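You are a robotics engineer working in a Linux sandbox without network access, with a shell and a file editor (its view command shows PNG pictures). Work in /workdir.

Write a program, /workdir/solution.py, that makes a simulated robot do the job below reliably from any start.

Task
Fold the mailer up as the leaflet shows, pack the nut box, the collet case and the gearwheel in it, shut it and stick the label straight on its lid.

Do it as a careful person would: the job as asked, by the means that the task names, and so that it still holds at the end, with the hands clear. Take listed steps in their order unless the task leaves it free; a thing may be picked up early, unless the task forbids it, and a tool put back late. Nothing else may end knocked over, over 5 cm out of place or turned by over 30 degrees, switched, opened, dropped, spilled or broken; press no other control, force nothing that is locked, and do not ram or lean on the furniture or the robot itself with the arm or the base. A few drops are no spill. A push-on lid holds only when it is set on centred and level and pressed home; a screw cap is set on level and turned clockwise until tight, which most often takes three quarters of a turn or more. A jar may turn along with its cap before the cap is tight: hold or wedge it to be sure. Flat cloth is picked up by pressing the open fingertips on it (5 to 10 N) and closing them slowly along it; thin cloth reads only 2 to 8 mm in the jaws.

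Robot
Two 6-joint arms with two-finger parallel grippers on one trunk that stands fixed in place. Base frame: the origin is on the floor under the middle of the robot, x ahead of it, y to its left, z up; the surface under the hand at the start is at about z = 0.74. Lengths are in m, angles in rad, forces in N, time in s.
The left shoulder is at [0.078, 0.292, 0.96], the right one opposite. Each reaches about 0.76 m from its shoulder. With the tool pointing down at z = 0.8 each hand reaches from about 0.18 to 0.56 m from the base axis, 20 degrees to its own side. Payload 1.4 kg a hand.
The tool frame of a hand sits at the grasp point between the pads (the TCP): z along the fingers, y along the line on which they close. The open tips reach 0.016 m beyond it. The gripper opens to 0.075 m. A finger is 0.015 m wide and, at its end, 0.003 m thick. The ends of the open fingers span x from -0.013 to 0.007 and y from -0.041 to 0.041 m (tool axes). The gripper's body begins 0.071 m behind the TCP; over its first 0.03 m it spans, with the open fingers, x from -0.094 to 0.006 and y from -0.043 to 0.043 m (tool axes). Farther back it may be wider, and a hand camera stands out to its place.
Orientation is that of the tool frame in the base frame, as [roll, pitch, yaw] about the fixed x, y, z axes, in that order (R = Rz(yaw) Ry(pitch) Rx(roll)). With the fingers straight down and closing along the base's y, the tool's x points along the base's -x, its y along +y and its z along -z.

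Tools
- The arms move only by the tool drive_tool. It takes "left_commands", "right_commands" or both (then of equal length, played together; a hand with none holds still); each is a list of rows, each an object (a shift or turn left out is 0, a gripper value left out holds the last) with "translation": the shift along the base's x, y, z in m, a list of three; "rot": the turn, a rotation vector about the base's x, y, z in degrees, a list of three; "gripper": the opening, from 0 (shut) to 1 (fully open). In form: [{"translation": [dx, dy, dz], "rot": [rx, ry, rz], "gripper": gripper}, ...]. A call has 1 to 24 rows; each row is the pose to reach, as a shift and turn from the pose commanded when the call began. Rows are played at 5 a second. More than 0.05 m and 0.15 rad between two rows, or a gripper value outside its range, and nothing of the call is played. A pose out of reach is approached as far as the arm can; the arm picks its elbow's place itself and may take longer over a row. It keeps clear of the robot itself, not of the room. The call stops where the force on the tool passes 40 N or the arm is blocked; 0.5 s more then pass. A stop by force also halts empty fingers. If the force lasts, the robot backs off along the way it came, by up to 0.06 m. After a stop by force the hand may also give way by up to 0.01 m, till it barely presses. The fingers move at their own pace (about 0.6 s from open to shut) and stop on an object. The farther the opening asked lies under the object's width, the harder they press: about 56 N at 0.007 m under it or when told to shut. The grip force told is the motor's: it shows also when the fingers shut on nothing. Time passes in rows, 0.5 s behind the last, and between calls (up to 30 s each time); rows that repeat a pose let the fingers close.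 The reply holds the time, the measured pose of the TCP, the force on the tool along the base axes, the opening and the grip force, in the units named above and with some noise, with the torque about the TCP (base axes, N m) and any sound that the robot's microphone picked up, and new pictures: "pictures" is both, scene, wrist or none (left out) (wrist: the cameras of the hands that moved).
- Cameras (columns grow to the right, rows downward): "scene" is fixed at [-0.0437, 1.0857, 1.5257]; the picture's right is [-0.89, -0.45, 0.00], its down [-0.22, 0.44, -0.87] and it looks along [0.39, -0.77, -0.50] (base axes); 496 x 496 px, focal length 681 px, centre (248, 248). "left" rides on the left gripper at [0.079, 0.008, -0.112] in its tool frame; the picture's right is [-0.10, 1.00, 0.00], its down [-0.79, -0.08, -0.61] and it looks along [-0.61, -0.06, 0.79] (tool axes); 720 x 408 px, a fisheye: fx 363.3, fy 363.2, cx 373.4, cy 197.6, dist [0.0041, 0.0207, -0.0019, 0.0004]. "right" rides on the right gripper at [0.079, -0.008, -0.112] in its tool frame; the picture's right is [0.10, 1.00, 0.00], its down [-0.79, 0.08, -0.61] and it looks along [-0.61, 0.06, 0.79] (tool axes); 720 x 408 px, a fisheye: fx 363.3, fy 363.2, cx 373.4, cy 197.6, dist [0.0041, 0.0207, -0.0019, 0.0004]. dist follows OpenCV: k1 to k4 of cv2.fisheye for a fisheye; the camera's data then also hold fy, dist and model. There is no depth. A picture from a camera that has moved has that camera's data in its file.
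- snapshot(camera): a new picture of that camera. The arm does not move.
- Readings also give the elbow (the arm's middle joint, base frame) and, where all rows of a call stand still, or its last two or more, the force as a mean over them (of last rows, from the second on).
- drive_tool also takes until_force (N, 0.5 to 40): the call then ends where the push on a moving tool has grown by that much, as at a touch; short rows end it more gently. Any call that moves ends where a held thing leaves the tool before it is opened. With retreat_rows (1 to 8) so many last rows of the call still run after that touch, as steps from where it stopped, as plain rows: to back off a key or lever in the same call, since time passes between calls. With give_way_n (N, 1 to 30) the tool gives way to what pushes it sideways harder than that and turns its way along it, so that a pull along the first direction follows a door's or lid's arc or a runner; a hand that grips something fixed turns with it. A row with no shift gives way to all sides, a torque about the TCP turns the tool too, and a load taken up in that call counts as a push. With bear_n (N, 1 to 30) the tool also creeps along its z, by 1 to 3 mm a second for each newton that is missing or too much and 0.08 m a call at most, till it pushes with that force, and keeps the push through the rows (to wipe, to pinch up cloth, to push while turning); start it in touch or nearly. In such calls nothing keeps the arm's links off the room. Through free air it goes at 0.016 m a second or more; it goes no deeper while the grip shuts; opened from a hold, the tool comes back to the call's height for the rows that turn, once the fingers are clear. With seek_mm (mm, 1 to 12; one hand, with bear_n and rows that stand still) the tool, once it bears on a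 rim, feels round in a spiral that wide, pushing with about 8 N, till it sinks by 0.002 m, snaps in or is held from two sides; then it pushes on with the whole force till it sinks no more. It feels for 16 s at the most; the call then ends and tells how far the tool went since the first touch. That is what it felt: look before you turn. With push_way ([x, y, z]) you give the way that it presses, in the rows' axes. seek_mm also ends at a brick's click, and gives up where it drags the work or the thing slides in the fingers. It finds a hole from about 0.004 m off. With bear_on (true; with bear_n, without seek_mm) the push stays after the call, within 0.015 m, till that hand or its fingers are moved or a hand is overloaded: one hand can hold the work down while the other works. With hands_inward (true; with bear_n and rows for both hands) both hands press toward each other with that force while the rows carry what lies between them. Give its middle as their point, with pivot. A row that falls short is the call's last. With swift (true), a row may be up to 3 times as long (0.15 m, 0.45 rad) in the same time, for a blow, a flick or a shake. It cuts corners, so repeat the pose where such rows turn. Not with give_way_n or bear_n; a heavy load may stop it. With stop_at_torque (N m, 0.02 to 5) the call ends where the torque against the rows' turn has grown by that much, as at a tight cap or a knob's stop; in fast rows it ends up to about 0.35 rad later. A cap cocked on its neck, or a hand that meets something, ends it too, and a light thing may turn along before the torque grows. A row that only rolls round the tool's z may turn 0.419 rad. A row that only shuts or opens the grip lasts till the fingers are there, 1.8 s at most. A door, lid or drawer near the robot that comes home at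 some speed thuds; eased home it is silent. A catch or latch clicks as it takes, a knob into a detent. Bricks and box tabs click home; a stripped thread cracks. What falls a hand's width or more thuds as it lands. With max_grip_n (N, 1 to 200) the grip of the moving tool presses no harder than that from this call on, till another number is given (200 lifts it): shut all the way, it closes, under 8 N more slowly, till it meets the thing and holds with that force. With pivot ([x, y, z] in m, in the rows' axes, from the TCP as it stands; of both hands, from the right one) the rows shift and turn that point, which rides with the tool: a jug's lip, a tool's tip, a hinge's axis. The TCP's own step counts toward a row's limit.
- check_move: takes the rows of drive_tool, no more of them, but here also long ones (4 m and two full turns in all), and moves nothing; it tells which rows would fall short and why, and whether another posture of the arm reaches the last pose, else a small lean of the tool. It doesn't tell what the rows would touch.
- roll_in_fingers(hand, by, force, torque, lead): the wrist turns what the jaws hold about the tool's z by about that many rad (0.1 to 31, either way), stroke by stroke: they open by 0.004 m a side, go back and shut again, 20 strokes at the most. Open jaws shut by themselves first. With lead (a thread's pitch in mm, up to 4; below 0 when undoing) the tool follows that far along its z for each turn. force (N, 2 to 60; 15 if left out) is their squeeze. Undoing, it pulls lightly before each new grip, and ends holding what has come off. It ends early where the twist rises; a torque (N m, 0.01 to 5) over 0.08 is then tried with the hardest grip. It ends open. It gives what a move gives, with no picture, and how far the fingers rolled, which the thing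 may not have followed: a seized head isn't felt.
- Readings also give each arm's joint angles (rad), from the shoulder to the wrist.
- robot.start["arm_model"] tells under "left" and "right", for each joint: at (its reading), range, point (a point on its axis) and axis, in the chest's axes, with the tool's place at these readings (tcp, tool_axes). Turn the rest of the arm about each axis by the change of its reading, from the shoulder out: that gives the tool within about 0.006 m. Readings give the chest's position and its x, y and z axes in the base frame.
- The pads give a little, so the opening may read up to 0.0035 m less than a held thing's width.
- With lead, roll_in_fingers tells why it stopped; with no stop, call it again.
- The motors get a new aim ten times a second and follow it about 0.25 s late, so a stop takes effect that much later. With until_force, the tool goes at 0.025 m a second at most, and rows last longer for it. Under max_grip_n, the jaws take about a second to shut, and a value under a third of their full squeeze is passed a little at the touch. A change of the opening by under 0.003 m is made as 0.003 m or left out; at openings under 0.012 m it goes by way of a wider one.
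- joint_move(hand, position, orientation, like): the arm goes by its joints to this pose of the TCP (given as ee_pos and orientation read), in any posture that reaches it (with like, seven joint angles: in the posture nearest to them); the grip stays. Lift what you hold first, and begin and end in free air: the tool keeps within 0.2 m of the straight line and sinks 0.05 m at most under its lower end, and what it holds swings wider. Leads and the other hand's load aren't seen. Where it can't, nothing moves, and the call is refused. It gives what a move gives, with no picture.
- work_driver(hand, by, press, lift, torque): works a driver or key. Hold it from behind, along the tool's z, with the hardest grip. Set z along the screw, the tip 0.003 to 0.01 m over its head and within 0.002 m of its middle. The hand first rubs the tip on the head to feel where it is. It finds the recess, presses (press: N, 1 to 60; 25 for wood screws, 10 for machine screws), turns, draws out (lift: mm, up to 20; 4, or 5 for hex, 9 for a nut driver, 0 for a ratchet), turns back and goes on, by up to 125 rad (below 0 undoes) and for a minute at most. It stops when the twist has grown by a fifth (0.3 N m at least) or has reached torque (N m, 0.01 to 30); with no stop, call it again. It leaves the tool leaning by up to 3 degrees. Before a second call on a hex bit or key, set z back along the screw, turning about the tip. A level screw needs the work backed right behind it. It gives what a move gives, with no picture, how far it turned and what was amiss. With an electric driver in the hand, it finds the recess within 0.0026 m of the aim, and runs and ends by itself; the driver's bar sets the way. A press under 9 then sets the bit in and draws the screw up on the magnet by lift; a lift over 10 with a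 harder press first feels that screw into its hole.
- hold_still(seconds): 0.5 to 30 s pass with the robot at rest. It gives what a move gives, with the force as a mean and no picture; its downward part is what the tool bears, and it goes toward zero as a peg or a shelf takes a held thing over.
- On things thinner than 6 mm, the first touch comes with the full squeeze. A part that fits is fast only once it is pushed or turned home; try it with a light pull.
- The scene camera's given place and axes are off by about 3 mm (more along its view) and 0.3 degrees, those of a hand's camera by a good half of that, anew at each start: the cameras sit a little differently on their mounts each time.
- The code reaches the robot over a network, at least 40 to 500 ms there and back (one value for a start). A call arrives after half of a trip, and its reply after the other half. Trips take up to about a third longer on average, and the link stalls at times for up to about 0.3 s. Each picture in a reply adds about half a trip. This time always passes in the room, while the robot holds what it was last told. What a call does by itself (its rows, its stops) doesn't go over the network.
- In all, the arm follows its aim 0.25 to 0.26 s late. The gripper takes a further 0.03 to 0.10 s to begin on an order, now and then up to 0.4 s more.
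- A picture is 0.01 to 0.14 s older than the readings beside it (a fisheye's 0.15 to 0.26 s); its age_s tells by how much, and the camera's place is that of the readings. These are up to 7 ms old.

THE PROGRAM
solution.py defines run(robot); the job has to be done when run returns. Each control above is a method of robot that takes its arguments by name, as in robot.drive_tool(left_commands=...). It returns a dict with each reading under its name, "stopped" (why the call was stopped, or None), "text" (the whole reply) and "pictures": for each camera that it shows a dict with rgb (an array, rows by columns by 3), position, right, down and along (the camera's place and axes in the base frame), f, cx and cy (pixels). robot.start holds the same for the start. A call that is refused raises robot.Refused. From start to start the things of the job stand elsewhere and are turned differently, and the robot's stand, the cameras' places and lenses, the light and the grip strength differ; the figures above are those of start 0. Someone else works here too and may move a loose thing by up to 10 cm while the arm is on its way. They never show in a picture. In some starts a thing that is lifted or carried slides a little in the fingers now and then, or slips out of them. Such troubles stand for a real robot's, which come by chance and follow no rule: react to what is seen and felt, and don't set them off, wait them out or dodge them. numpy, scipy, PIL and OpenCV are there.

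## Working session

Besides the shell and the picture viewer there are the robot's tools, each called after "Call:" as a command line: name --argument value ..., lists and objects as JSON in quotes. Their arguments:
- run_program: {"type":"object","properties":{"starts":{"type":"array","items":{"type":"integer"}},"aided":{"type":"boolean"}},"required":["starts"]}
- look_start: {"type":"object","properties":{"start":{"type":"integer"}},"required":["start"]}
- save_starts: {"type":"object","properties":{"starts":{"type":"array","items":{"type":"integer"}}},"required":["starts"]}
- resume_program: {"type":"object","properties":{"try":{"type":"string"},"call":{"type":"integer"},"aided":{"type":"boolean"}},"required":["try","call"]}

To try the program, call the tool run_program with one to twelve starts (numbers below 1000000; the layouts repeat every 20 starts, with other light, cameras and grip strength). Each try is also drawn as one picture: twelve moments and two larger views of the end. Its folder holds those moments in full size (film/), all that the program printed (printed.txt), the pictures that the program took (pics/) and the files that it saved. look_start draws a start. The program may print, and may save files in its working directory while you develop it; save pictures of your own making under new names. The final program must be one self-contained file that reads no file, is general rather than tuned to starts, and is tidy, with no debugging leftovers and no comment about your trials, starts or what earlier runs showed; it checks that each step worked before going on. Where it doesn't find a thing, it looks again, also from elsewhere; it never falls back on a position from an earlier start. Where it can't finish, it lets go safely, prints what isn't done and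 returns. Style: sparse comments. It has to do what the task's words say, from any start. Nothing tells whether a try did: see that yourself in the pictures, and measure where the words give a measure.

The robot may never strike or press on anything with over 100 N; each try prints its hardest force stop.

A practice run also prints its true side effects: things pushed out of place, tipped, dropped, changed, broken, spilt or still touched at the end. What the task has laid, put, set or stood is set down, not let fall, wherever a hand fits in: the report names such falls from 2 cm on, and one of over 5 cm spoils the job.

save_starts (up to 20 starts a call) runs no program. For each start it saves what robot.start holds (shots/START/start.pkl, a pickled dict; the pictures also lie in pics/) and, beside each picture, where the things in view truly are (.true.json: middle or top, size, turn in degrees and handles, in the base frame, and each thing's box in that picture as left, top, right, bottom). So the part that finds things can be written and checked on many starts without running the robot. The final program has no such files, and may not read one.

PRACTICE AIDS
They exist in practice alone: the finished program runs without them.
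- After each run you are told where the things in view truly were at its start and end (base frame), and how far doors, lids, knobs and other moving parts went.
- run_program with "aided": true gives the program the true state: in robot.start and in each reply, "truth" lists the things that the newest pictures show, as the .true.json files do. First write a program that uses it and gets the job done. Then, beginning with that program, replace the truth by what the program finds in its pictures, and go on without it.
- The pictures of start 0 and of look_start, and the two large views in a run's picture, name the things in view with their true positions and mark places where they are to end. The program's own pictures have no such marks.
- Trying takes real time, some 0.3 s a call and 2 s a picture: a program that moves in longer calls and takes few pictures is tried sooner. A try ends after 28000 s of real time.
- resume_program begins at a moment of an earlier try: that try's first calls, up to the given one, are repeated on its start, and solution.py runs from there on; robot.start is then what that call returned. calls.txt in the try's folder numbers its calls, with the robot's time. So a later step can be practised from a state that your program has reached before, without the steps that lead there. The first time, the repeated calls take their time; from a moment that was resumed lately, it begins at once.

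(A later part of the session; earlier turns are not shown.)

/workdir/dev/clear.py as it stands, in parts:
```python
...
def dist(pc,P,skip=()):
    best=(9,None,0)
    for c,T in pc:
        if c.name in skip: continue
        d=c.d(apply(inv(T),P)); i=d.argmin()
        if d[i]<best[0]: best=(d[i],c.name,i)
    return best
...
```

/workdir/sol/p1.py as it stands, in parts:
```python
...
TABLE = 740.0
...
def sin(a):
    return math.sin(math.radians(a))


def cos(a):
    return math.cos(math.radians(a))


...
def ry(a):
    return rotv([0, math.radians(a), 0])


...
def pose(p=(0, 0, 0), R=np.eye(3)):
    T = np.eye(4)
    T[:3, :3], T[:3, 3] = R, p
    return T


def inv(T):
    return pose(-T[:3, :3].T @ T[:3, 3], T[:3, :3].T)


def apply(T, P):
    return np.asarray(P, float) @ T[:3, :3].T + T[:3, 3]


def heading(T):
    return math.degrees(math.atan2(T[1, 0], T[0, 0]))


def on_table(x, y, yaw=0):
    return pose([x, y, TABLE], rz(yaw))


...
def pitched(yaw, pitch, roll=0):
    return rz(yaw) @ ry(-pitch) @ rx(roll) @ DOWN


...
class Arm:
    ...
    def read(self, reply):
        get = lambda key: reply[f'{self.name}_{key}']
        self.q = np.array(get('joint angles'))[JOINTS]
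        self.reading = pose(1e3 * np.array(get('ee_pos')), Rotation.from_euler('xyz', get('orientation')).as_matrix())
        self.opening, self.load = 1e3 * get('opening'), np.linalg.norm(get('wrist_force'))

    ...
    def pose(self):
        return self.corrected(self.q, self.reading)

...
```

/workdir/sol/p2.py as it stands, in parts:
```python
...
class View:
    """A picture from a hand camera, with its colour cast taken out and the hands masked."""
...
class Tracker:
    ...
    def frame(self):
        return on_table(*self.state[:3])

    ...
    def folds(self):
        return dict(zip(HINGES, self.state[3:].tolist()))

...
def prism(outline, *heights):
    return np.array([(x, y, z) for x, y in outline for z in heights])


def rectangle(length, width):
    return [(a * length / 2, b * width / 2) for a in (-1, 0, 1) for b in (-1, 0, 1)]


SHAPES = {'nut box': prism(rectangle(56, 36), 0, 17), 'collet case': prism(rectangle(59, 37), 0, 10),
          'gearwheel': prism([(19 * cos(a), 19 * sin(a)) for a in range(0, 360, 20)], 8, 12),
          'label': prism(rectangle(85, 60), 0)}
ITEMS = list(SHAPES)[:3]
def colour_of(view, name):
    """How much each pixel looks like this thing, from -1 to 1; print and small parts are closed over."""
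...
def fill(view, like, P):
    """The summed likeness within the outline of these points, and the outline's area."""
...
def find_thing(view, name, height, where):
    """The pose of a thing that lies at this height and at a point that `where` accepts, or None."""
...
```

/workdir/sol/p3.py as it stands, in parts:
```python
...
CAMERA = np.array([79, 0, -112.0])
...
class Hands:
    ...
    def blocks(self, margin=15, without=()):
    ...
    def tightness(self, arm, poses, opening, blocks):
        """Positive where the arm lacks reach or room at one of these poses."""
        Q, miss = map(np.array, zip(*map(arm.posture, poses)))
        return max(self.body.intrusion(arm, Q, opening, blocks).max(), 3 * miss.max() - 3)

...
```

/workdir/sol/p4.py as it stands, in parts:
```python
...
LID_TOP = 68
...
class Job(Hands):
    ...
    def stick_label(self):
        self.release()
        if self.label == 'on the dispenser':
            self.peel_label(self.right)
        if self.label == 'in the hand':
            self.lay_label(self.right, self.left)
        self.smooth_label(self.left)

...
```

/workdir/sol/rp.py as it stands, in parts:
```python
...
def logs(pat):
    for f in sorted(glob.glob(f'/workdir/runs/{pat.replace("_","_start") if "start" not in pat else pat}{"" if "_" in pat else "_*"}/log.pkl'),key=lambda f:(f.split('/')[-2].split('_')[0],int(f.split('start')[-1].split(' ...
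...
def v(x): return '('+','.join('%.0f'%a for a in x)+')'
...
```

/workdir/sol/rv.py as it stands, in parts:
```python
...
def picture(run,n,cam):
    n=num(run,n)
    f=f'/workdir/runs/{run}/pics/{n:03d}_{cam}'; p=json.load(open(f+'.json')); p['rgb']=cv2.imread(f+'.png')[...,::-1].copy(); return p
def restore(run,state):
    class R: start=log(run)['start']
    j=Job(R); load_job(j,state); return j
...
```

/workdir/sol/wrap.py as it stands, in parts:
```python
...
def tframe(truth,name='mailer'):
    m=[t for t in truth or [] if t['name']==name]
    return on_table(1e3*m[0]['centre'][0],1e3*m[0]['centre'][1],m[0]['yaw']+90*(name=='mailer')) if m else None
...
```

```bash
cd /workdir/sol; export OMP_NUM_THREADS=1 OPENBLAS_NUM_THREADS=1; cat > t46.py <<'E'
import sys
from rp import *
for name,L in logs(sys.argv[1]):
    o=[]
    for e in L['finds']:
        w='.'.join(x.split(':')[0] for x in e['where'])
        if w=='pack' or 'label' in w:
            fr=[c for c in L['calls'] if c['n']==e['n']][0]['frame']
            loc=lambda T: 'none' if T is None else v([*(inv(fr)@T)[:2,3],(heading(inv(fr)@T)+90)%180-90])
            if 'peel' in w: continue
            o.append(f"n{e['n']} {e['name'][:3]}{'' if w=='pack' else w.split('.')[1][:3]} {loc(e['T'])}/{loc(e['true'])}")
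    print(name,' '.join(o))
    for c in L['calls']:
        if c['stopped'] and ('other arm' in c['stopped']): print('   ',c['n'],c['stopped'])
E
python3 t46.py 121; sed -n '/^class Hands/,/def touch/p' p3.py
```

```text
121_start22 n575 nut none/(11,28,1) n610 col none/(15,-23,-6) n632 gea (-1,20,0)/(11,24,-86) n809 labsmo (-2,-2,-3)/(13,3,89)
121_start23 n483 nut none/(3,11,1) n502 col none/(5,-41,-5) n521 gea (5,20,1)/(5,6,20) n650 lablay none/(6,-12,88) n652 lablay none/(6,-12,88) n654 lablay none/(6,-12,88) n698 labsmo (0,-3,-2)/(1,-13,87)
121_start24 n531 nut none/(12,19,2) n550 col none/(17,-30,-4) n571 gea (3,19,1)/(15,15,-27) n703 lablay none/(19,-1,90) n705 lablay none/(19,-1,90) n707 lablay none/(19,-1,90) n750 labsmo (-2,0,-1)/(14,-2,89)
121_start25 n566 nut none/(3,23,3) n585 col none/(3,-25,-3) n604 gea (5,21,1)/(3,21,-82) n738 lablay (3,2,-4)/(1,4,89) n783 labsmo (-3,-0,-2)/(-2,1,88)
    454 stopped in row 8 (right hand): the force on the tool passed its limit at 40 N (the readings are from after the stop) (forearm on the other arm); the commanded pose is now the measured one
121_start26 n482 nut none/(5,29,4) n500 col (27,-17,88)/(14,-23,-4) n519 gea none/(3,22,41) n649 lablay none/(9,5,90) n651 lablay none/(9,5,90) n653 lablay none/(9,5,90) n697 labsmo (-2,-0,-2)/(4,3,89)
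121_start8 n521 nut none/(-5,5,0) n540 col none/(-9,-45,-7) n559 gea none/(-6,0,27) n691 lablay none/(-12,-15,88) n693 lablay none/(-12,-15,88) n695 lablay none/(-12,-15,88) n739 labsmo (-11,1,1)/(-16,-16,88)
121_start29 n495 nut none/(4,29,3) n513 col none/(10,-20,-2) n532 gea (4,18,-1)/(6,24,-79) n664 lablay none/(7,9,-90) n666 lablay none/(7,9,-90) n668 lablay none/(7,9,-90) n712 labsmo (-7,3,-3)/(1,8,88)
121_start31 n488 nut none/(-3,23,3) n507 col none/(-5,-27,-4) n526 gea (4,18,-4)/(-2,19,23) n659 lablay none/(-2,2,90) n661 lablay none/(-2,2,-89) n663 lablay none/(-2,2,-89) n707 labsmo (-4,3,-2)/(-7,2,88)
121_start32 n530 nut none/(4,20,3) n548 col none/(5,-30,-4) n567 gea (6,20,0)/(4,16,74) n699 lablay (5,2,-3)/(2,-0,90) n744 labsmo (-1,2,-3)/(-1,-1,87)
121_start35 n569 nut none/(13,20,3) n589 col none/(15,-30,-3) n609 gea none/(14,15,43) n744 lablay none/(23,-2,90) n746 lablay none/(23,-2,90) n748 lablay none/(23,-2,90) n793 labsmo (-2,-2,-2)/(17,-4,88)
121_start37 n550 nut none/(5,30,3) n571 col none/(8,-22,-1) n593 gea (9,17,0)/(5,24,60) n728 lablay (6,-2,-1)/(4,5,-89) n771 labsmo (-5,2,-4)/(-2,5,89)
121_start38 n518 nut none/(-9,25,3) n536 col none/(-9,-25,-3) n556 gea (4,20,0)/(-8,21,-43) n686 lablay none/(-10,2,-89) n688 lablay none/(-10,2,-89) n690 lablay none/(-10,2,-89) n733 labsmo (-6,1,-2)/(-15,1,89)
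class Hands:
    """Looking, moving and the basic handling of card. Points and forces are in the mailer's frame."""

    def __init__(self, robot):
        self.body = Body(robot)
        self.left, self.right = self.arms = self.body.arms
        self.eye = Tracker(self.arms)
        self.frame, self.folds = on_table(400, 0), self.eye.folds
        self.bench, self.loose, self.latched = None, {}, []
        self.holder = self.held = self.hold_pose = None
        self.failures = 0

    def place(self, arm, point, R, contact=TIP):
        arm.contact = np.array(contact, float)
        return self.frame @ pose(point - R @ arm.contact, R)

    def tip_at(self, arm, x, y, z, yaw, pitch, roll=0):
        """The lowest corner of the fingertips is at height z."""
        R = pitched(yaw, pitch, roll)
        return self.place(arm, [x, y, z + 9 * abs(R[2, 0]) + 2 * abs(R[2, 1])], R)

    def shifted(self, T, *shift):
        return pose(self.frame[:3, :3] @ shift) @ T

    def lag(self, arm):
        return arm.lag() @ self.frame[:3, :3]

    def plan(self, arm, path=None, force=None, opening=None):
        path = [arm.goal] if path is None else path if isinstance(path, list) else [path]
        return path, force if force is None else np.array(force, float) @ self.frame[:3, :3].T, opening

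    def go(self, arm, path=None, force=None, opening=None, **options):
        self.body.move({arm: self.plan(arm, path, force, opening)}, **options)

    def blocks(self, margin=15, without=()):
        found = [block(pose(), (-200, -470, 0), (TRUNK[0], 470, TRUNK[1]), margin / 2)]
        found += [block(pose(arm.points[0] * [1, 1, 0]), (-60, -60, 0), (60, 60, 1020), margin) for arm in self.arms]
        if 'table' not in without:
            found.append(block(pose(), (0, -900, 0), (1000, 900, TABLE), margin + 5))
        if self.bench is not None:
            found += [block(self.bench @ T, low, high, margin + 5) for T, low, high in FIXTURES]
        found += [block(T, SHAPES[name].min(0) * [1, 1, 0], SHAPES[name].max(0) * [1, 1, 0] + 17 * UP, margin)
                  for name, T in self.loose.items() if name not in without]
        if 'mailer' not in without:
            found += [block(T, [*PANELS[name][3].min(0), 0], [*PANELS[name][3].max(0), CARD], margin)
                      for name, T in unfold(self.frame, self.folds).items()]
        return found

    def tightness(self, arm, poses, opening, blocks):
        """Positive where the arm lacks reach or room at one of these poses."""
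        Q, miss = map(np.array, zip(*map(arm.posture, poses)))
        return max(self.body.intrusion(arm, Q, opening, blocks).max(), 3 * miss.max() - 3)

    def first_free(self, arm, poses, opening, blocks):
        return next((G for G in poses if self.tightness(arm, [G], opening, blocks) <= 0), None)

    def travel(self, arm, G, opening=0, hold=1, **options):
        """Go through free air; with no opening given, the grip stays."""
        self.body.get_in_step(arm)
        path, excess = self.body.route(arm, G, max(opening or 0, arm.opening), self.blocks())
        if excess > 16:
            raise Trouble(f'the {arm.name} hand has no free way')
        self.go(arm, path, [ZERO], opening, hold=hold, **options)

    def stand_by(self, arm):
        spots = (pose([x, self.frame[1, 3] + arm.side * y, 990], pitched(-arm.side * 15, 0))
                 for y in (270, 220, 330, 170) for x in (300, 260, 340))
        G = self.first_free(arm, spots, 0, self.blocks(25))
        if G is not None and gap(G, arm.goal)[0] > 30:
            self.travel(arm, G, hold=0)

    def snap(self, arm):
        return View(arm, self.body.call('snapshot', camera=arm.name)['pictures'][arm.name])

    def see(self, view, flat=False):
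        """Take in one picture of the mailer."""
        before = [arm.pose() for arm in self.arms]
        for hinge in self.latched:
            self.eye.expect(hinge, 90, 0.7)
        seen = self.eye.observe_flat(view) if flat else self.eye.observe([view])
        for arm, T in zip(self.arms, before):
            arm.goal = arm.pose() @ inv(T) @ arm.goal
        self.frame, self.folds = self.eye.frame, self.eye.folds
        return seen

    def expect(self, **folds):
        """Each hinge is given its likely angle after the next action, and the doubt about that."""
        for name, (angle, doubt) in folds.items():
            self.eye.expect(name.replace('_', ' '), angle, doubt)

    def look(self, arm, *hinges, first=0):
        """Look at the mailer, and again from elsewhere while it or one of these hinges stays in doubt."""
        self.eye.unsettle(*((2, 1, 1.5) if self.holder else (5, 2.5, 1.5)))
        self.folds, seen = self.eye.folds, False
        for x, y, z, yaw, pitch in [STANDS[first]] + STANDS[:first] + STANDS[first + 1:]:
            tries = (self.tip_at(arm, x + dx, arm.side * y, z + dz, -arm.side * yaw, pitch)
                     for dx, dz in ((0, 0), (-30, 20), (30, 20), (0, 50)))
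            G = self.first_free(arm, tries, 0, self.blocks())
            if G is None:
                continue
            self.travel(arm, G, hold=2)
            seen |= self.see(self.snap(arm))
            if seen and all(self.eye.doubt_of(hinge) < 3.5 for hinge in hinges):
                return
        if not seen:
            raise Trouble('the mailer cannot be made out')

    def look_at(self, arm, point, distance, nth=0):
        """A picture with this point of the room well clear of the fingers, or None if no pose allows it."""
        offset = CAMERA + distance * np.array([-sin(19), 0, cos(19)])
        turns = [(0, 5), (45, 5), (0, 25), (90, 5), (0, -12), (45, 25), (45, -12), (-35, 10), (0, 40)]
        G = self.first_free(arm, (pose(point - R @ offset, R) for R in (pitched(-arm.side * yaw, pitch)
                                  for yaw, pitch in turns[nth:] + turns[:nth])), 0, self.blocks())
        if G is not None:
            self.travel(arm, G, hold=2)
            return self.snap(arm)

    def take_hold(self, arm, point):
        self.holder, self.held, self.hold_pose = arm, np.r_[point, 0], arm.goal

    def holds_at(self, arm, G):
        return self.holder is arm and gap(self.hold_pose, G)[0] < 9

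    def release(self):
        arm, self.holder = self.holder, None
        if arm:
            arm.torque = ZERO
            self.go(arm, force=ZERO, hold=2)
            if arm.opening > 1.2:
                self.go(arm, opening=32, hold=3)
            self.go(arm, back(arm.goal, 45, 35))

    def back_off(self):
        """Let go of whatever is held and draw both hands into free air."""
        holder, self.holder = self.holder, None
        for arm in sorted(self.arms, key=lambda arm: arm is holder):
            arm.torque = ZERO
            opening = arm.opening + (12 if arm.opening > 16 else 32) if arm.opening > 1.2 else None
            for way in ((45, 30), (0, 60), (30, 0), (0, 40)):
                if self.body.intrusion(arm, arm.ik(arm.goal, arm.q)[0], arm.opening, self.blocks(10))[0] <= 0:
                    break
                try:
                    self.go(arm, None, [ZERO], opening, hold=3)
                    self.go(arm, back(arm.goal, *way), step=12)
                except Trouble:
                    continue

    def press(self, arm, x, y, yaw, pitch, force=22, roll=0):
        """Hold the mailer down with the shut fingertips."""
        G = lambda z: self.tip_at(arm, x, y, z, yaw, pitch, roll)
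        if self.holds_at(arm, G(3)):
            return
        self.release()
        self.travel(arm, back(G(32), 20), hold=0, max_grip_n=30)
        self.go(arm, G(10), hold=1)
        J = arm.jacobian(arm.q)[1][:3]
        give = np.linalg.norm(J @ (J[2] / STIFFNESS))
        force = min(force, 4000 / np.abs(J[2, 3:]).max(), 138 / give) * 0.93 ** min(self.failures, 4)
        self.go(arm, G(3), -4 * UP, step=1.5)
        self.go(arm, G(3), -force * UP, hold=5)
        self.take_hold(arm, (x, y))

    def pinch(self, arm, force):
        self.go(arm, opening=0, hold=5, max_grip_n=force)
        if arm.opening < 1.2:
            raise Trouble(f'the {arm.name} hand has missed the card')

    def touch(self, arm, panel, x, y, R, folds, gap=0):
```

```bash
cd /workdir/sol; export OMP_NUM_THREADS=1 OPENBLAS_NUM_THREADS=1; cat rv.py; sed -n '/^def find_thing/,$p' p2.py; grep -n "^def \|^class \|^    def \|^[A-Z_]* = " p2.py
```

```text
# rv.py RUN:N ... : replays looks and draws them
import sys,json,pickle,glob,time
exec(''.join(open(f'/workdir/sol/p{i}.py').read() for i in(1,2,3,4))); exec(open('/workdir/sol/wrap.py').read().split('_real_call,')[0])
_t=open('/workdir/sol/tv.py').read(); exec(_t[_t.index('def drawview'):_t.index('NAMES=')]); np.set_printoptions(suppress=True,precision=1,linewidth=200)
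import rp
CACHE={}
def log(run):
    if run not in CACHE: CACHE.clear(); CACHE[run]=pickle.load(open(f'/workdir/runs/{run}/log.pkl','rb'))
    return CACHE[run]
def num(run,n):
    a=sorted({int(f.split('/')[-1].split('_')[0]) for f in glob.glob(f'/workdir/runs/{run}/pics/*.png')}); b=[c['n'] for c in log(run)['calls'] if c.get('pic',c['truth'] is not None)]
    return a[1:][b.index(n)] if len(a)-1>=len(b) else a[b.index(n)]
def picture(run,n,cam):
    n=num(run,n)
    f=f'/workdir/runs/{run}/pics/{n:03d}_{cam}'; p=json.load(open(f+'.json')); p['rgb']=cv2.imread(f+'.png')[...,::-1].copy(); return p
def restore(run,state):
    class R: start=log(run)['start']
    j=Job(R); load_job(j,state); return j
def replay(run,e):
    j=restore(run,e['before']); v=View(getattr(j,e['arm']),picture(run,e['n'],e['arm'])); ok=j.see(v,e['flat'])
    return j,v,dict(e,ok=ok,fit=j.eye.fit,frame=j.frame,folds=j.folds)
if __name__=='__main__':
    ims=[]
    for a in sys.argv[1:]:
        run,n=a.split(':'); n=int(n); run=run if 'start' in run else run.replace('_','_start'); e=[e for e in log(run)['sees'] if e['n']==n]
        if e:
            j,v,r=replay(run,e[0]); print(run,rp.seeline(r),' '.join(f'{rp.sh(h)}{x:.0f}' for h,x in e[0]['tf'].items() if abs(x)>3)); ims.append(drawedges(j.eye,v,drawview(j.eye,v,a)))
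        else:
            n=min((c['n'] for c in log(run)['calls'] if c['pic']),key=lambda k:abs(k-n)); a+=f'>{n}'
            f=sorted(glob.glob(f'/workdir/runs/{run}/pics/{num(run,n):03d}_*.png'))[0]; im=cv2.imread(f)
            if im.shape[0]==496: im=cv2.resize(im[130:400,60:496] if len(sys.argv)<8 else im[150:360,100:470],(720,408),interpolation=cv2.INTER_CUBIC)
            cv2.putText(im,a,(4,16),0,0.55,(0,255,255),1); ims.append(im)
    if len(ims)>4: ims=[cv2.resize(i,None,fx=.7,fy=.7,interpolation=cv2.INTER_AREA) for i in ims]
    sheet(ims,2 if len(ims)<5 else 3)
def find_thing(view, name, height, where):
    """The pose of a thing that lies at this height and at a point that `where` accepts, or None."""
    like, shape = colour_of(view, name) * view.free, SHAPES[name]
    posed = lambda p: pose([p[0], p[1], height], rz(p[2]))
    score = lambda p: fill(view, like, apply(posed(p), shape))[0]
    _, _, stats, centres = cv2.connectedComponentsWithStats(np.uint8(like > 0))
    best, found = 0.6, None
    for area, centre in zip(stats[1:, 4], view.at_height(centres[1:], height + shape[:, 2].mean())):
        if area < 80 or not where(centre) or not 0.4 < area / fill(view, like, apply(posed(centre), shape))[1] < 1.8:
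            continue
        starts = [np.r_[centre[:2], yaw] for yaw in (range(-60, 91, 30) if name != 'gearwheel' else [0])]
        place, inside = climb(score, max(starts, key=score), [4, 4, 8 * (name != 'gearwheel')], 4)
        size = fill(view, like, apply(posed(place), shape))[1]
        spill = fill(view, np.maximum(like, 0), apply(posed(place), 1.5 * shape))[0] - inside
        if (inside - 0.5 * spill) / size > best:
            best, found = (inside - 0.5 * spill) / size, posed(place)
    return found
5:TABLE_TINT = np.array([-0.43, 0, -0.19])
8:def small_move(v):
12:def twist(axis, point):
16:def twists_of(T):
21:def sample(image, uv):
26:def climb(score, start, steps, halvings):
47:class View:
50:    def __init__(self, arm, picture):
76:    def place(self):
80:    def mask_hand(self, hand, margin):
89:    def project(self, P):
95:    def rays(self, uv):
102:    def at_height(self, uv, z):
106:    def across(self, P, along, outward):
116:    def profiles(self, image, uv, normals, reach):
120:def strongest(steps, reach):
129:def falls(profiles):
135:def edge_samples():
148:def panel_map():
155:def carries(hinge, name):
160:PANEL_MAP = panel_map()
161:CARRIED = np.array([[True] * 3 + [carries(hinge, name) for hinge in HINGES] for name in PANELS])
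162:OUTLINES = [np.vstack([np.linspace([*a, CARD / 2], [*b, CARD / 2], 1 + int(np.linalg.norm(b - a) / 30), False)
164:SLIP_DOUBT = np.r_[[0.7] * 3, [0.002] * 3]
166:FINGER_EDGES = np.array([(x, 0.2, 16, 1, 0, 0, 0, -1, 0) for x in (1, -1, -3, -5)]
171:def first_hit(T, origin, rays):
181:class Tracker:
185:    def __init__(self, arms):
193:    def frame(self):
197:    def folds(self):
200:    def reset(self, index, value, doubt):
205:    def expect(self, hinge, angle, doubt):
208:    def doubt_of(self, hinge):
211:    def expect_at(self, frame, mm, degrees):
215:    def unsettle(self, mm, degrees, folds):
220:    def panels(shape):
223:    def cover(self, views, shape):
234:    def search(self, views, wide):
250:    def measure(self, view, reach):
294:    def refine(self, views, shape):
316:    def adopt(self, views, x):
322:    def observe(self, views):
337:    def find_flat(self, view):
348:    def observe_flat(self, view):
359:    def check_mount(self, view):
379:def prism(outline, *heights):
383:def rectangle(length, width):
387:SHAPES = {'nut box': prism(rectangle(56, 36), 0, 17), 'collet case': prism(rectangle(59, 37), 0, 10),
390:ITEMS = list(SHAPES)[:3]
393:def colour_of(view, name):
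408:def fill(view, like, P):
421:def find_thing(view, name, height, where):
```

```bash
cd /workdir/sol; export OMP_NUM_THREADS=1 OPENBLAS_NUM_THREADS=1; python3 rv.py 121_22:575 121_22:610 121_26:500 121_26:519 121_8:559 121_35:609
```

```text
(no output)
```

View /workdir/v/a.png

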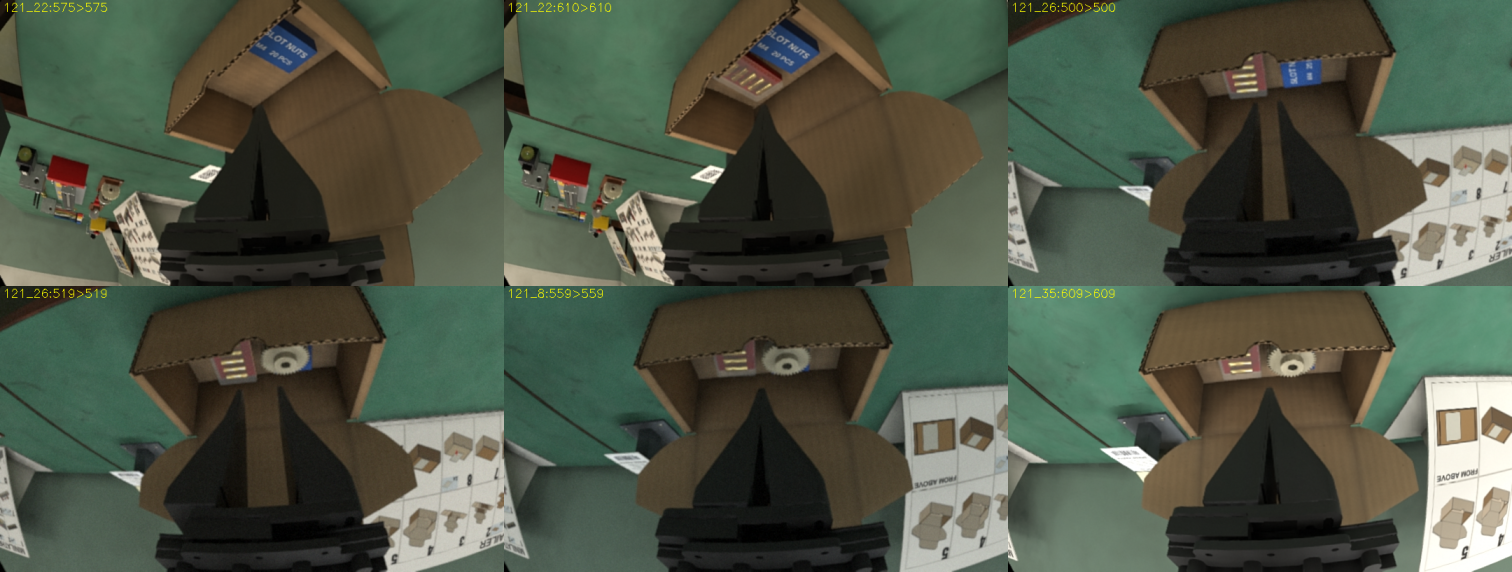

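```bash
cd /workdir/sol; sed -n '47,104p;376,420p' p2.py
```

```text
class View:
    """A picture from a hand camera, with its colour cast taken out and the hands masked."""

    def __init__(self, arm, picture):
        self.arm, self.q, self.reading, self.opening = arm, arm.q, arm.reading, arm.opening
        self.focal, self.centre = np.array([picture['f'], picture['fy']]), np.array([picture['cx'], picture['cy']])
        self.lens = np.r_[picture['dist'][::-1], 1]
        axes = Rotation.from_matrix(np.transpose([picture['right'], picture['down'], picture['along']])).as_matrix()
        self.mount = inv(arm.reading) @ pose(1e3 * np.array(picture['position']), axes)
        self.slip = np.zeros(6)
        self.place()
        log = np.log(cv2.GaussianBlur(picture['rgb'].astype(np.float32), (0, 0), 0.8) + 4)
        tint = (log - log[..., 1:2])[::4, ::4]
        table = (np.abs(tint - TABLE_TINT).max(2) < 0.17) & (log[::4, ::4, 1] > 3.9)
        if table.sum() > 300:
            arm.cast = np.median(tint[table], 0) - TABLE_TINT + np.percentile(log[::4, ::4, 1][table], 70)
        log -= np.float32(arm.cast)
        self.light, self.red, self.blue = log.mean(2), log[..., 0] - log[..., 1], log[..., 2] - log[..., 1]
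        self.card = np.clip(np.minimum((self.red - self.blue - 0.17) / 0.15, (self.red + 0.13) / 0.12), -1, 1)
        solid = lambda mask, size: cv2.morphologyEx(np.uint8(mask), cv2.MORPH_OPEN, np.ones((size, size))) > 0
        self.free = np.float32(~solid((self.light < -0.55) & (np.abs(self.red) < 0.16) & (np.abs(self.blue) < 0.2), 5))
        for hand, margin in ((arm, 1.5), (arm.other, 6)):
            self.mask_hand(hand, margin)
        red, blue = cv2.blur(self.red, (5, 5)), cv2.blur(self.blue, (5, 5))
        brown = (self.card > -0.5) & ((red < np.interp(self.light, [-1, -0.5], [0, 0.04])) | (blue > -0.8 * red))
        self.clear = self.free * ~solid(brown, 7)
        card = self.card * self.clear - 0.5 * (self.free - self.clear)
        self.coarse = cv2.resize(card, None, fx=1 / 3, fy=1 / 3, interpolation=cv2.INTER_AREA)

    def place(self):
        self.camera = (self.arm.corrected(self.q, self.reading) @ self.mount
                       @ small_move(self.arm.errors[17:]) @ small_move(self.slip))

    def mask_hand(self, hand, margin):
        corners = np.vstack([np.eye(3), -np.eye(3)]) @ self.camera[:3, :3].T
        for part in hand_parts(hand.opening):
            part = part[:12] if hand is self.arm else part[:14]
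            P = (apply(hand.pose(), part[:, :3])[:, None] + (part[:, 3, None, None] + margin) * corners).reshape(-1, 3)
            P = P[apply(inv(self.camera), P)[:, 2] > 10]
            if len(P) > 2:
                cv2.fillConvexPoly(self.free, cv2.convexHull(np.int32(self.project(P))), 0)

    def project(self, P):
        Y = (P - self.camera[:3, 3]) @ self.camera[:3, :3]
        r = np.hypot(Y[..., 0], Y[..., 1]) + 1e-9
        t = np.minimum(np.arctan2(r, Y[..., 2]), 1.6)
        return self.centre + self.focal * Y[..., :2] * (t * np.polyval(self.lens, t * t) / r)[..., None]

    def rays(self, uv):
        xy = (uv - self.centre) / self.focal
        t = r = np.linalg.norm(xy, axis=-1, keepdims=True) + 1e-9
        for _ in range(5):
            t = r / np.polyval(self.lens, t * t)
        return np.concatenate([np.sin(t) * xy / r, np.cos(t)], -1) @ self.camera[:3, :3].T

    def at_height(self, uv, z):
        rays = self.rays(uv)
        return self.camera[:3, 3] + rays * (z - self.camera[2, 3]) / np.minimum(rays[..., 2:], -1e-3)

# ---------------------------------------------------------------- loose things

def prism(outline, *heights):
    return np.array([(x, y, z) for x, y in outline for z in heights])


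def rectangle(length, width):
    return [(a * length / 2, b * width / 2) for a in (-1, 0, 1) for b in (-1, 0, 1)]


SHAPES = {'nut box': prism(rectangle(56, 36), 0, 17), 'collet case': prism(rectangle(59, 37), 0, 10),
          'gearwheel': prism([(19 * cos(a), 19 * sin(a)) for a in range(0, 360, 20)], 8, 12),
          'label': prism(rectangle(85, 60), 0)}
ITEMS = list(SHAPES)[:3]


def colour_of(view, name):
    """How much each pixel looks like this thing, from -1 to 1; print and small parts are closed over."""
    if name == 'nut box':
        like = (view.blue - view.red - 0.65) / 0.3
    elif name == 'collet case':
        like = np.minimum(view.red + 0.15, cv2.dilate(view.red + view.blue, np.ones((11, 11))) - 0.15) / 0.1
    elif name == 'gearwheel':
        like = np.minimum(np.minimum(view.light + 0.1, view.red + 0.2) / 0.1, (0.4 - view.red + view.blue) / 0.06)
    else:
        like = np.minimum((view.light - 0.15) / 0.15, (0.14 - np.maximum(np.abs(view.red), -view.blue)) / 0.05)
    size = int(np.clip(4800 / (view.camera[2, 3] - TABLE), 17, 45) / (3 if name == 'gearwheel' else 1)) | 1
    disc = cv2.getStructuringElement(cv2.MORPH_ELLIPSE, (size, size))
    return cv2.morphologyEx(np.clip(cv2.medianBlur(like, 3), -1, 1), cv2.MORPH_CLOSE, disc)


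def fill(view, like, P):
    """The summed likeness within the outline of these points, and the outline's area."""
    hull = cv2.convexHull(np.float32(view.project(P)))[:, 0]
    low, high = np.int32(hull.min(0)) - 1, np.int32(hull.max(0)) + 3
    low, high = np.maximum(low, 0), np.minimum(high, like.shape[::-1])
    if (high <= low).any():
        return 0, 1
    mask = np.zeros(4 * (high - low)[::-1], np.uint8)
    cv2.fillConvexPoly(mask, np.int32((hull - low + 0.375) * 64), 255, shift=4)
    mask = cv2.resize(mask, tuple(high - low), interpolation=cv2.INTER_AREA)
    return (mask * like[low[1]:high[1], low[0]:high[0]]).sum() / 255, cv2.contourArea(hull)
```

```bash
cd /workdir/sol; export OMP_NUM_THREADS=1 OPENBLAS_NUM_THREADS=1; python3 rv.py 121_8:691 121_8:693 121_8:695 121_25:738 121_24:703 121_26:649; cat t43.py; python3 t43.py 121 | cut -c1-330
```

```text
import sys; from rp import *
for name,L in logs(sys.argv[1]):
    M=None; o=[]
    for c in L['calls']:
        for t in c['truth'] or []:
            if t['name']=='mailer': M=on_table(1e3*t['centre'][0],1e3*t['centre'][1],t['yaw']+90)
        for t in c['truth'] or []:
            if t['name']=='label' and any('_label' in w for w in c['where']):
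                a=c['arms']['r']; p=apply(inv(M),1e3*np.array(t['centre'])); s=f"{v(p)} y{t['yaw']+90-heading(M):.1f} t{t.get('tilt',0):.0f}"
                if not o or o[-1][1]!=s: o.append((c['n'],s))
    if o: print(name,' | '.join(f'{n} {s}' for n,s in o))
121_start22 755 (62,-165,66) y-1.0 t0 | 759 (62,-165,70) y-1.0 t0 | 760 (11,-163,96) y3.0 t27 | 763 (19,-75,115) y1.0 t26 | 764 (17,-63,119) y1.0 t25 | 765 (2,-1,106) y1.0 t24 | 766 (0,1,70) y-1.0 t2 | 770 (0,1,70) y-1.0 t3 | 774 (0,1,70) y-1.0 t2 | 775 (0,1,70) y-1.0 t3 | 778 (0,1,71) y-1.0 t3 | 779 (0,1,67) y-1.0 t3 | 807 (0,1
121_start23 637 (127,-209,66) y1.0 t0 | 641 (127,-209,70) y1.0 t2 | 642 (76,-209,100) y5.0 t26 | 644 (75,-209,100) y5.0 t26 | 645 (62,-134,82) y4.0 t29 | 646 (21,-62,121) y0.0 t24 | 647 (5,0,110) y0.0 t24 | 650 (4,0,110) y0.0 t24 | 655 (2,2,71) y-2.0 t3 | 659 (2,2,71) y-2.0 t2 | 661 (2,2,71) y-2.0 t1 | 663 (2,1,70) y-2.0 t2 | 66
121_start24 689 (107,-202,66) y-1.0 t0 | 693 (107,-202,70) y-1.0 t1 | 694 (58,-199,98) y3.0 t27 | 697 (52,-135,93) y2.0 t28 | 698 (20,-63,121) y0.0 t25 | 699 (5,2,108) y0.0 t25 | 708 (1,3,70) y-2.0 t2 | 713 (1,3,70) y-2.0 t3 | 716 (1,3,70) y-2.0 t2 | 717 (1,3,70) y-2.0 t3 | 721 (1,3,66) y-2.0 t3
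121_start25 723 (78,-170,66) y-2.0 t0 | 728 (78,-170,70) y-2.0 t0 | 729 (27,-169,97) y1.0 t27 | 731 (26,-169,97) y1.0 t27 | 732 (19,-75,113) y-1.0 t25 | 733 (17,-62,122) y-1.0 t24 | 734 (0,2,105) y-1.0 t24 | 739 (-2,2,70) y-3.0 t2 | 743 (-2,2,70) y-3.0 t3 | 751 (-2,2,71) y-3.0 t3 | 752 (-3,2,66) y-3.0 t3 | 753 (-2,2,66) y-3.0 t3
121_start26 635 (211,-242,66) y-2.0 t0 | 639 (211,-242,70) y-2.0 t0 | 640 (159,-239,99) y2.0 t26 | 642 (159,-240,99) y2.0 t26 | 643 (122,-155,89) y2.0 t29 | 644 (44,-79,110) y0.0 t26 | 645 (19,-62,122) y-1.0 t25 | 646 (5,-0,110) y-1.0 t24 | 654 (1,2,72) y-3.0 t4 | 657 (1,2,71) y-2.0 t7 | 658 (1,2,71) y-2.0 t8 | 660 (1,2,72) y-3.
121_start8 677 (136,-208,66) y2.0 t0 | 681 (136,-208,70) y2.0 t1 | 682 (85,-209,100) y6.0 t26 | 685 (72,-147,91) y5.0 t29 | 686 (29,-77,113) y2.0 t26 | 687 (11,-62,124) y1.0 t25 | 688 (-5,-0,111) y1.0 t24 | 696 (-8,3,73) y0.0 t6 | 700 (-8,3,72) y0.0 t8 | 703 (-8,3,73) y0.0 t6 | 705 (-8,4,72) y1.0 t16 | 708 (-8,2,70) y1.0 t4 | 70
121_start29 649 (170,-217,66) y-1.0 t0 | 654 (170,-217,70) y-1.0 t0 | 655 (119,-213,100) y2.0 t26 | 657 (119,-214,100) y2.0 t26 | 658 (89,-139,89) y2.0 t28 | 659 (27,-68,115) y0.0 t25 | 660 (16,-61,121) y0.0 t25 | 661 (2,3,108) y-1.0 t24 | 669 (-2,4,70) y-3.0 t2 | 674 (-2,4,70) y-3.0 t3 | 682 (-2,4,66) y-3.0 t3 | 684 (-2,4,67) y
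121_start31 644 (181,-221,66) y0.0 t0 | 649 (181,-221,70) y0.0 t0 | 650 (132,-220,100) y3.0 t26 | 652 (131,-220,101) y3.0 t26 | 653 (107,-154,96) y3.0 t27 | 654 (50,-84,113) y1.0 t26 | 655 (19,-59,123) y1.0 t24 | 656 (3,2,111) y0.0 t24 | 659 (3,3,110) y0.0 t24 | 661 (3,3,110) y1.0 t24 | 664 (0,5,71) y-1.0 t4 | 668 (0,5,71) y-2.0
121_start32 685 (122,-210,66) y-1.0 t0 | 690 (122,-210,70) y-1.0 t1 | 691 (71,-207,99) y2.0 t26 | 694 (39,-97,104) y0.0 t27 | 695 (18,-59,125) y-1.0 t24 | 696 (1,3,109) y-1.0 t24 | 700 (0,4,72) y-3.0 t4 | 704 (0,4,71) y-3.0 t5 | 705 (0,4,71) y-3.0 t6 | 707 (0,4,73) y-3.0 t1 | 709 (0,4,71) y-4.0 t1 | 710 (0,3,70) y-4.0 t3 | 712 (
121_start35 730 (90,-198,66) y-3.0 t0 | 734 (90,-198,70) y-3.0 t1 | 735 (40,-193,99) y1.0 t26 | 737 (39,-193,100) y1.0 t26 | 738 (40,-123,100) y-0.0 t27 | 739 (18,-63,120) y-0.0 t25 | 740 (3,1,108) y-0.0 t24 | 749 (1,2,70) y-2.0 t2 | 754 (1,2,70) y-2.0 t3 | 756 (1,2,70) y-2.0 t2 | 758 (1,2,70) y-2.0 t3 | 761 (0,2,71) y-2.0 t3 | 
121_start37 715 (74,-171,66) y-2.0 t0 | 719 (74,-171,71) y-2.0 t0 | 720 (23,-170,100) y1.0 t26 | 723 (26,-102,107) y0.0 t27 | 724 (17,-62,123) y0.0 t25 | 725 (0,0,111) y0.0 t24 | 728 (0,1,110) y0.0 t24 | 729 (-2,3,70) y-2.0 t4 | 732 (-2,3,70) y-2.0 t2 | 737 (-2,2,70) y-2.0 t2 | 738 (-2,2,70) y-2.0 t3 | 740 (-3,2,71) y-2.0 t3 | 7
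121_start38 671 (132,-213,66) y-1.0 t0 | 675 (132,-213,70) y-1.0 t0 | 676 (81,-210,98) y2.0 t26 | 679 (68,-143,95) y1.0 t28 | 680 (23,-70,118) y0.0 t25 | 681 (15,-62,122) y0.0 t24 | 682 (0,1,109) y0.0 t24 | 686 (0,2,109) y0.0 t24 | 691 (-3,3,70) y-3.0 t2 | 692 (-3,3,71) y-3.0 t2 | 696 (-3,3,70) y-3.0 t2 | 700 (-3,3,70) y-3.0 t3 
```

View /workdir/v/a.png

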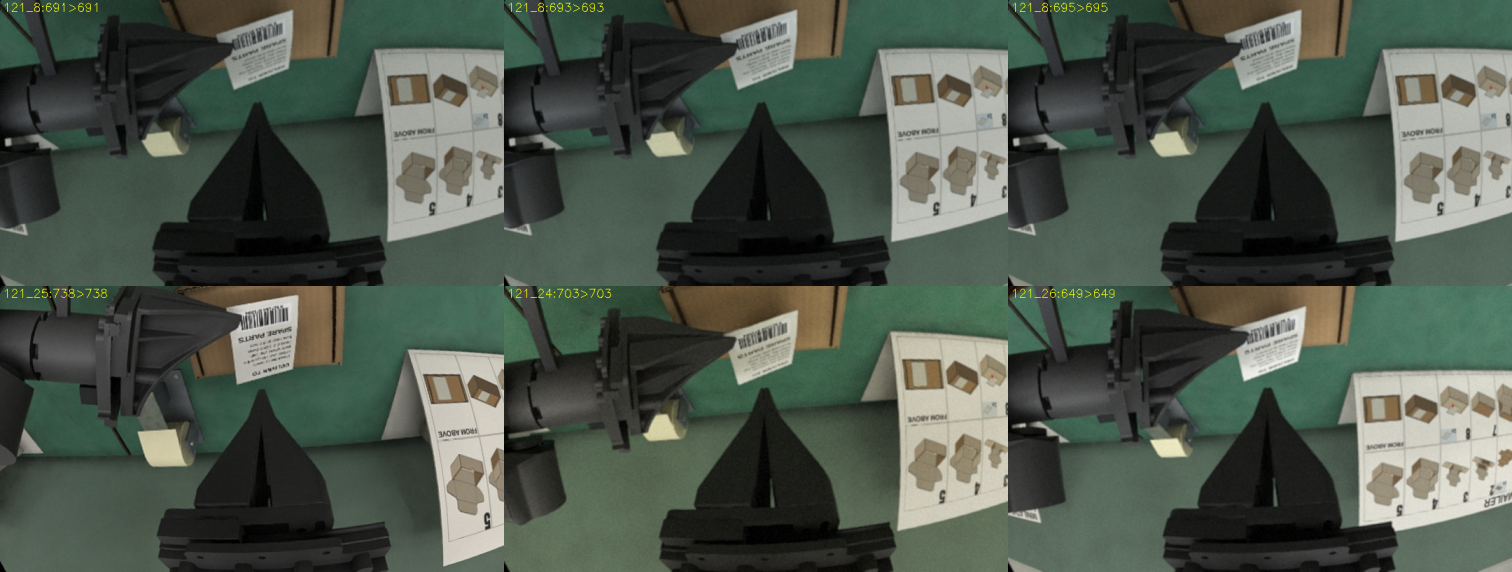

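```bash
cd /workdir/sol; export OMP_NUM_THREADS=1 OPENBLAS_NUM_THREADS=1; cat > t47.py <<'E'
import sys
src=open('rv.py').read(); exec(src[:src.index("if __name__")])
SHAPES['hanging label']=prism(rectangle(85,60),0)@ry(float(sys.argv[2])).T
for name,L in rp.logs(sys.argv[1]):
    M=None; Ms={}
    for c in L['calls']:
        T=tframe(c['truth']); M=M if T is None else T; Ms[c['n']]=M
    es=[e for e in L['finds'] if any('lay_label' in w for w in e['where'])][:1]
    for e in es:
        j=restore(name,e['job']); v=View(j.left,picture(name,e['n'],'left'))
        T=find_thing(v,'hanging label',TABLE+LID_TOP+41,lambda p:math.dist(p[:2],j.frame[:2,3])<120)
        loc=lambda F,T:np.array([*(inv(F)@T)[:2,3],(heading(inv(F)@T)+90)%180-90])
        t=[t for c in L['calls'] if c['n']==e['n'] for t in c['truth'] if t['name']=='label'][0]
        last=[t for c in L['calls'] for t in c['truth'] or [] if t['name']=='label'][-1]
        tl=lambda t,M:loc(M,on_table(1e3*t['centre'][0],1e3*t['centre'][1],t['yaw']+90))
        print(name,None if T is None else loc(j.frame,T),'true',tl(t,Ms[e['n']]),round(t['centre'][2]*1e3-740),'end',tl(last,M),'cam',apply(inv(j.frame),v.camera[:3,3]))
E
python3 t47.py 121 24
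cat > t48.py <<'E'
import sys
src=open('rv.py').read(); exec(src[:src.index("if __name__")])
for name,L in rp.logs(sys.argv[1]):
    o=[]
    for e in L['finds']:
        if [w.split(':')[0] for w in e['where']]==['pack']:
            st=e['job'] or [s for s in L['sees'] if s['n']>e['n']][0]['before']
            j=restore(name,st); c=[c for c in L['calls'] if c['n']==e['n']][0]['arms']['l']
            if not e['job']: continue
            v=View(j.left,picture(name,e['n'],'left'))
            r=[]
            for it in ITEMS:
                like=(colour_of(v,it)*v.free>0)
                a,_=fill(v,like,apply(j.frame,prism(rectangle(96,144),66)))
                r.append(a/fill(v,like,apply(j.frame,SHAPES[it]))[1])
            o.append(e['name'][:3]+str(np.round(100*np.array(r)).astype(int)))
    print(name,*o,apply(inv(j.frame),v.camera[:3,3]))
E
python3 t48.py 121
```

```text
121_start23 None true [4.  0.1 0. ] 110 end [ 1.  1. -2.] cam [-157.3    9.4  270.8]
121_start24 None true [5.  1.9 0. ] 108 end [ 1.1  3.  -2. ] cam [-155.5   11.3  268.5]
121_start25 [-2.7  0.5 -2. ] true [ 0.1  2.  -1. ] 105 end [-2.9  2.1 -3. ] cam [-94.5  11.4 315.1]
121_start26 None true [ 5.  -0.2 -1. ] 110 end [ 1.1  2.  -1. ] cam [-156.4   14.5  270.8]
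121_start8 None true [-5.  -0.2  1. ] 111 end [-8.1  1.7  1. ] cam [-157.1   14.4  273. ]
121_start29 None true [ 2.1  3.  -1. ] 108 end [-1.9  4.  -3. ] cam [-152.     6.5  271. ]
121_start31 None true [3. 3. 0.] 110 end [ 0.  4. -2.] cam [-157.2   10.6  271.8]
121_start32 [-1.6  1.2 -1.9] true [ 1.1  3.  -1. ] 109 end [-0.9  3.  -4. ] cam [-95.7  12.2 316.5]
121_start35 None true [3.  0.8 0. ] 108 end [ 0.1  2.  -2. ] cam [-158.5   20.7  257.5]
121_start37 [ -0.8   2.3 -10.8] true [0. 1. 0.] 110 end [-2.9  2.1 -2. ] cam [-102.6  120.1  272.2]
121_start38 None true [0. 2. 0.] 109 end [-2.9  3.1 -2. ] cam [-160.9   10.4  273. ]
121_start22 nut[70 15 23] col[69 79 78] [-113.5  123.4  175.7]
121_start23 nut[29 17  9] col[31 64 22] [-165.4    4.9  173.1]
121_start24 nut[29 29 13] col[27 67 32] [-165.1    4.5  172.5]
121_start25 nut[31 16  9] col[35 63 35] [-166.3    3.4  174.2]
121_start26 nut[32 22 12] gea[  2  57 109] [-162.9   19.   172.7]
121_start8 nut[31 20 14] col[30 57 29] gea[ 0 34 89] [-164.9    8.1  173.5]
121_start29 nut[31 19 12] col[34 69 26] [-160.5    9.2  173.6]
121_start31 nut[29 24 12] col[34 73 56] [-164.6   20.2  172.3]
121_start32 nut[29 19  9] col[31 69 24] [-168.8    8.6  173.2]
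121_start35 nut[25 42  9] col[20 65 42] gea[ 0 28 95] [-165.7    7.7  173.2]
121_start37 nut[31 39 15] col[31 89 30] [-165.     6.3  174.5]
121_start38 nut[28 34 11] col[31 76 51] [-168.2    9.   173.4]
```

```bash
cd /workdir/sol; export OMP_NUM_THREADS=1 OPENBLAS_NUM_THREADS=1; cat > t49.py <<'E'
import sys
src=open('rv.py').read(); exec(src[:src.index("if __name__")])
def rate(j,point,distance,turns):
    arm=j.left; offset = CAMERA + distance * np.array([-sin(19), 0, cos(19)])
    return ' '.join('%3.0f'%j.tightness(arm,[pose(point-R@offset,R)],0,j.blocks()) for R in (pitched(-yaw,pitch) for yaw,pitch in turns))
T1=[(90,5),(90,15),(90,25),(75,10),(75,20),(60,15),(45,5),(0,5),(0,15)]
T2=[(90,-5),(90,5),(90,15),(75,-5),(75,5),(60,-10),(45,-12),(105,5)]
print(T1,T2)
for name,L in rp.logs(sys.argv[1]):
    o=name[4:].ljust(8)
    for e in [e for e in L['finds'] if any('lay_label' in w for w in e['where'])][:1]:
        j=restore(name,e['job']); o+=' lab '+rate(j,apply(j.frame,[0,0,109]),220,T1)
    e=[e for e in L['finds'] if [w.split(':')[0] for w in e['where']]==['pack']][0]; j=restore(name,e['job'])
    o+=' | '+rate(j,apply(j.frame,[-15,0,10]),260,T2)+' | '+rate(j,apply(j.frame,[-30,0,10]),260,T2)
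    print(o,'back %.0f'%j.folds['back'])
E
python3 t49.py 121; grep -n "look_at\|find_item\|find_label" p3.py p4.py dry.py
```

```text
[(90, 5), (90, 15), (90, 25), (75, 10), (75, 20), (60, 15), (45, 5), (0, 5), (0, 15)] [(90, -5), (90, 5), (90, 15), (75, -5), (75, 5), (60, -10), (45, -12), (105, 5)]
start22  |  50  30  11  52  31  64  67  30 |  48  28   8  50  28  62  65  28 back 88
start23  lab   6  -3  -3  -2  -3  -3   7   5  -3 |   7  -3  -3   9   3  29  28  -3 |   4  -3  -3   7  -3  49  40  -3 back 89
start24  lab  21   5  -3  13  -3   3  23  20   8 |  25   6  -3  28   7  40  44  16 |  22   3  -3  25   4  37  41   3 back 89
start25  lab  -3  -3  -3  -3  -3  -3  -2  -3  -3 |  -3  -3  -3  10   6  27  28  -3 |  -3  -3  -3  -2  -3  20  30  -3 back 89
start26  lab   5  -3  -3  -3  -3  -3   6   5  -3 |   4  -3  -3   7  -3  47  30  -3 |   2  -3  -3   5  -3  72  26  -3 back 88
start8   lab  20  -0  -3  14  -3  -3  46  14   2 |  19   5  -3  22   1  35  39   1 |  19  -2  -3  32  -2  32  36  -2 back 89
start29  lab   8  -3  -3  -0  -3  -3   9   7  -3 |  11  -3  -3  14   3  37  50  -3 |   9  -3  -3  12  -3  24  31  -3 back 88
start31  lab  16   3  -3  21  -3  -2  18  16  13 |  19   1  -3  22   1  34  39   1 |  20  -2  -3  32  -2  32  36  -2 back 88
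start32  lab  -3  -3  -3  -3  -3  -3  -3  -3  -3 |  -3  -3  -3   8   3  23  26  -3 |  -3  -3  -3  -3  -3  18  30  -3 back 89
start35  lab  25   9  -3  16  -3   6  26  23  11 |  26   8  -3  29   8  42  46   7 |  24   5  -3  27   5  39  43  10 back 88
start37  lab  30  14  -3  22   2  11  31  28  17 |  35  16  -3  38  16  50  53  16 |  33  14  -3  35  14  47  51  13 back 87
start38  lab  19   3  -3  11  -3   0  20  26   6 |  23  15  -3  26   5  38  42   6 |  20   2  -3  23   5  35  39   1 back 89
p3.py:157:    def look_at(self, arm, point, distance, nth=0):
p4.py:134:                self.find_item(name)
p4.py:136:    def find_item(self, name):
p4.py:143:            view = self.look_at(self.left, point, distance)
p4.py:175:        self.find_item(name)
p4.py:249:        self.find_item(name)
p4.py:596:        T = self.find_item(name)
p4.py:617:        view = self.look_at(arm, self.frame[:3, 3], 240)
p4.py:731:    def find_label(self, arm, point, height):
p4.py:734:            view = self.look_at(arm, [*point[:2], height], 230, nth)
p4.py:751:        label = self.find_label(arm, self.bench[:3, 3], TABLE + LABEL_HEIGHT)
p4.py:771:        self.find_label(helper, self.frame[:3, 3], TABLE + LID_TOP + 37)
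p4.py:789:        if self.find_label(arm, self.frame[:3, 3], TABLE + LID_TOP) is None:
```

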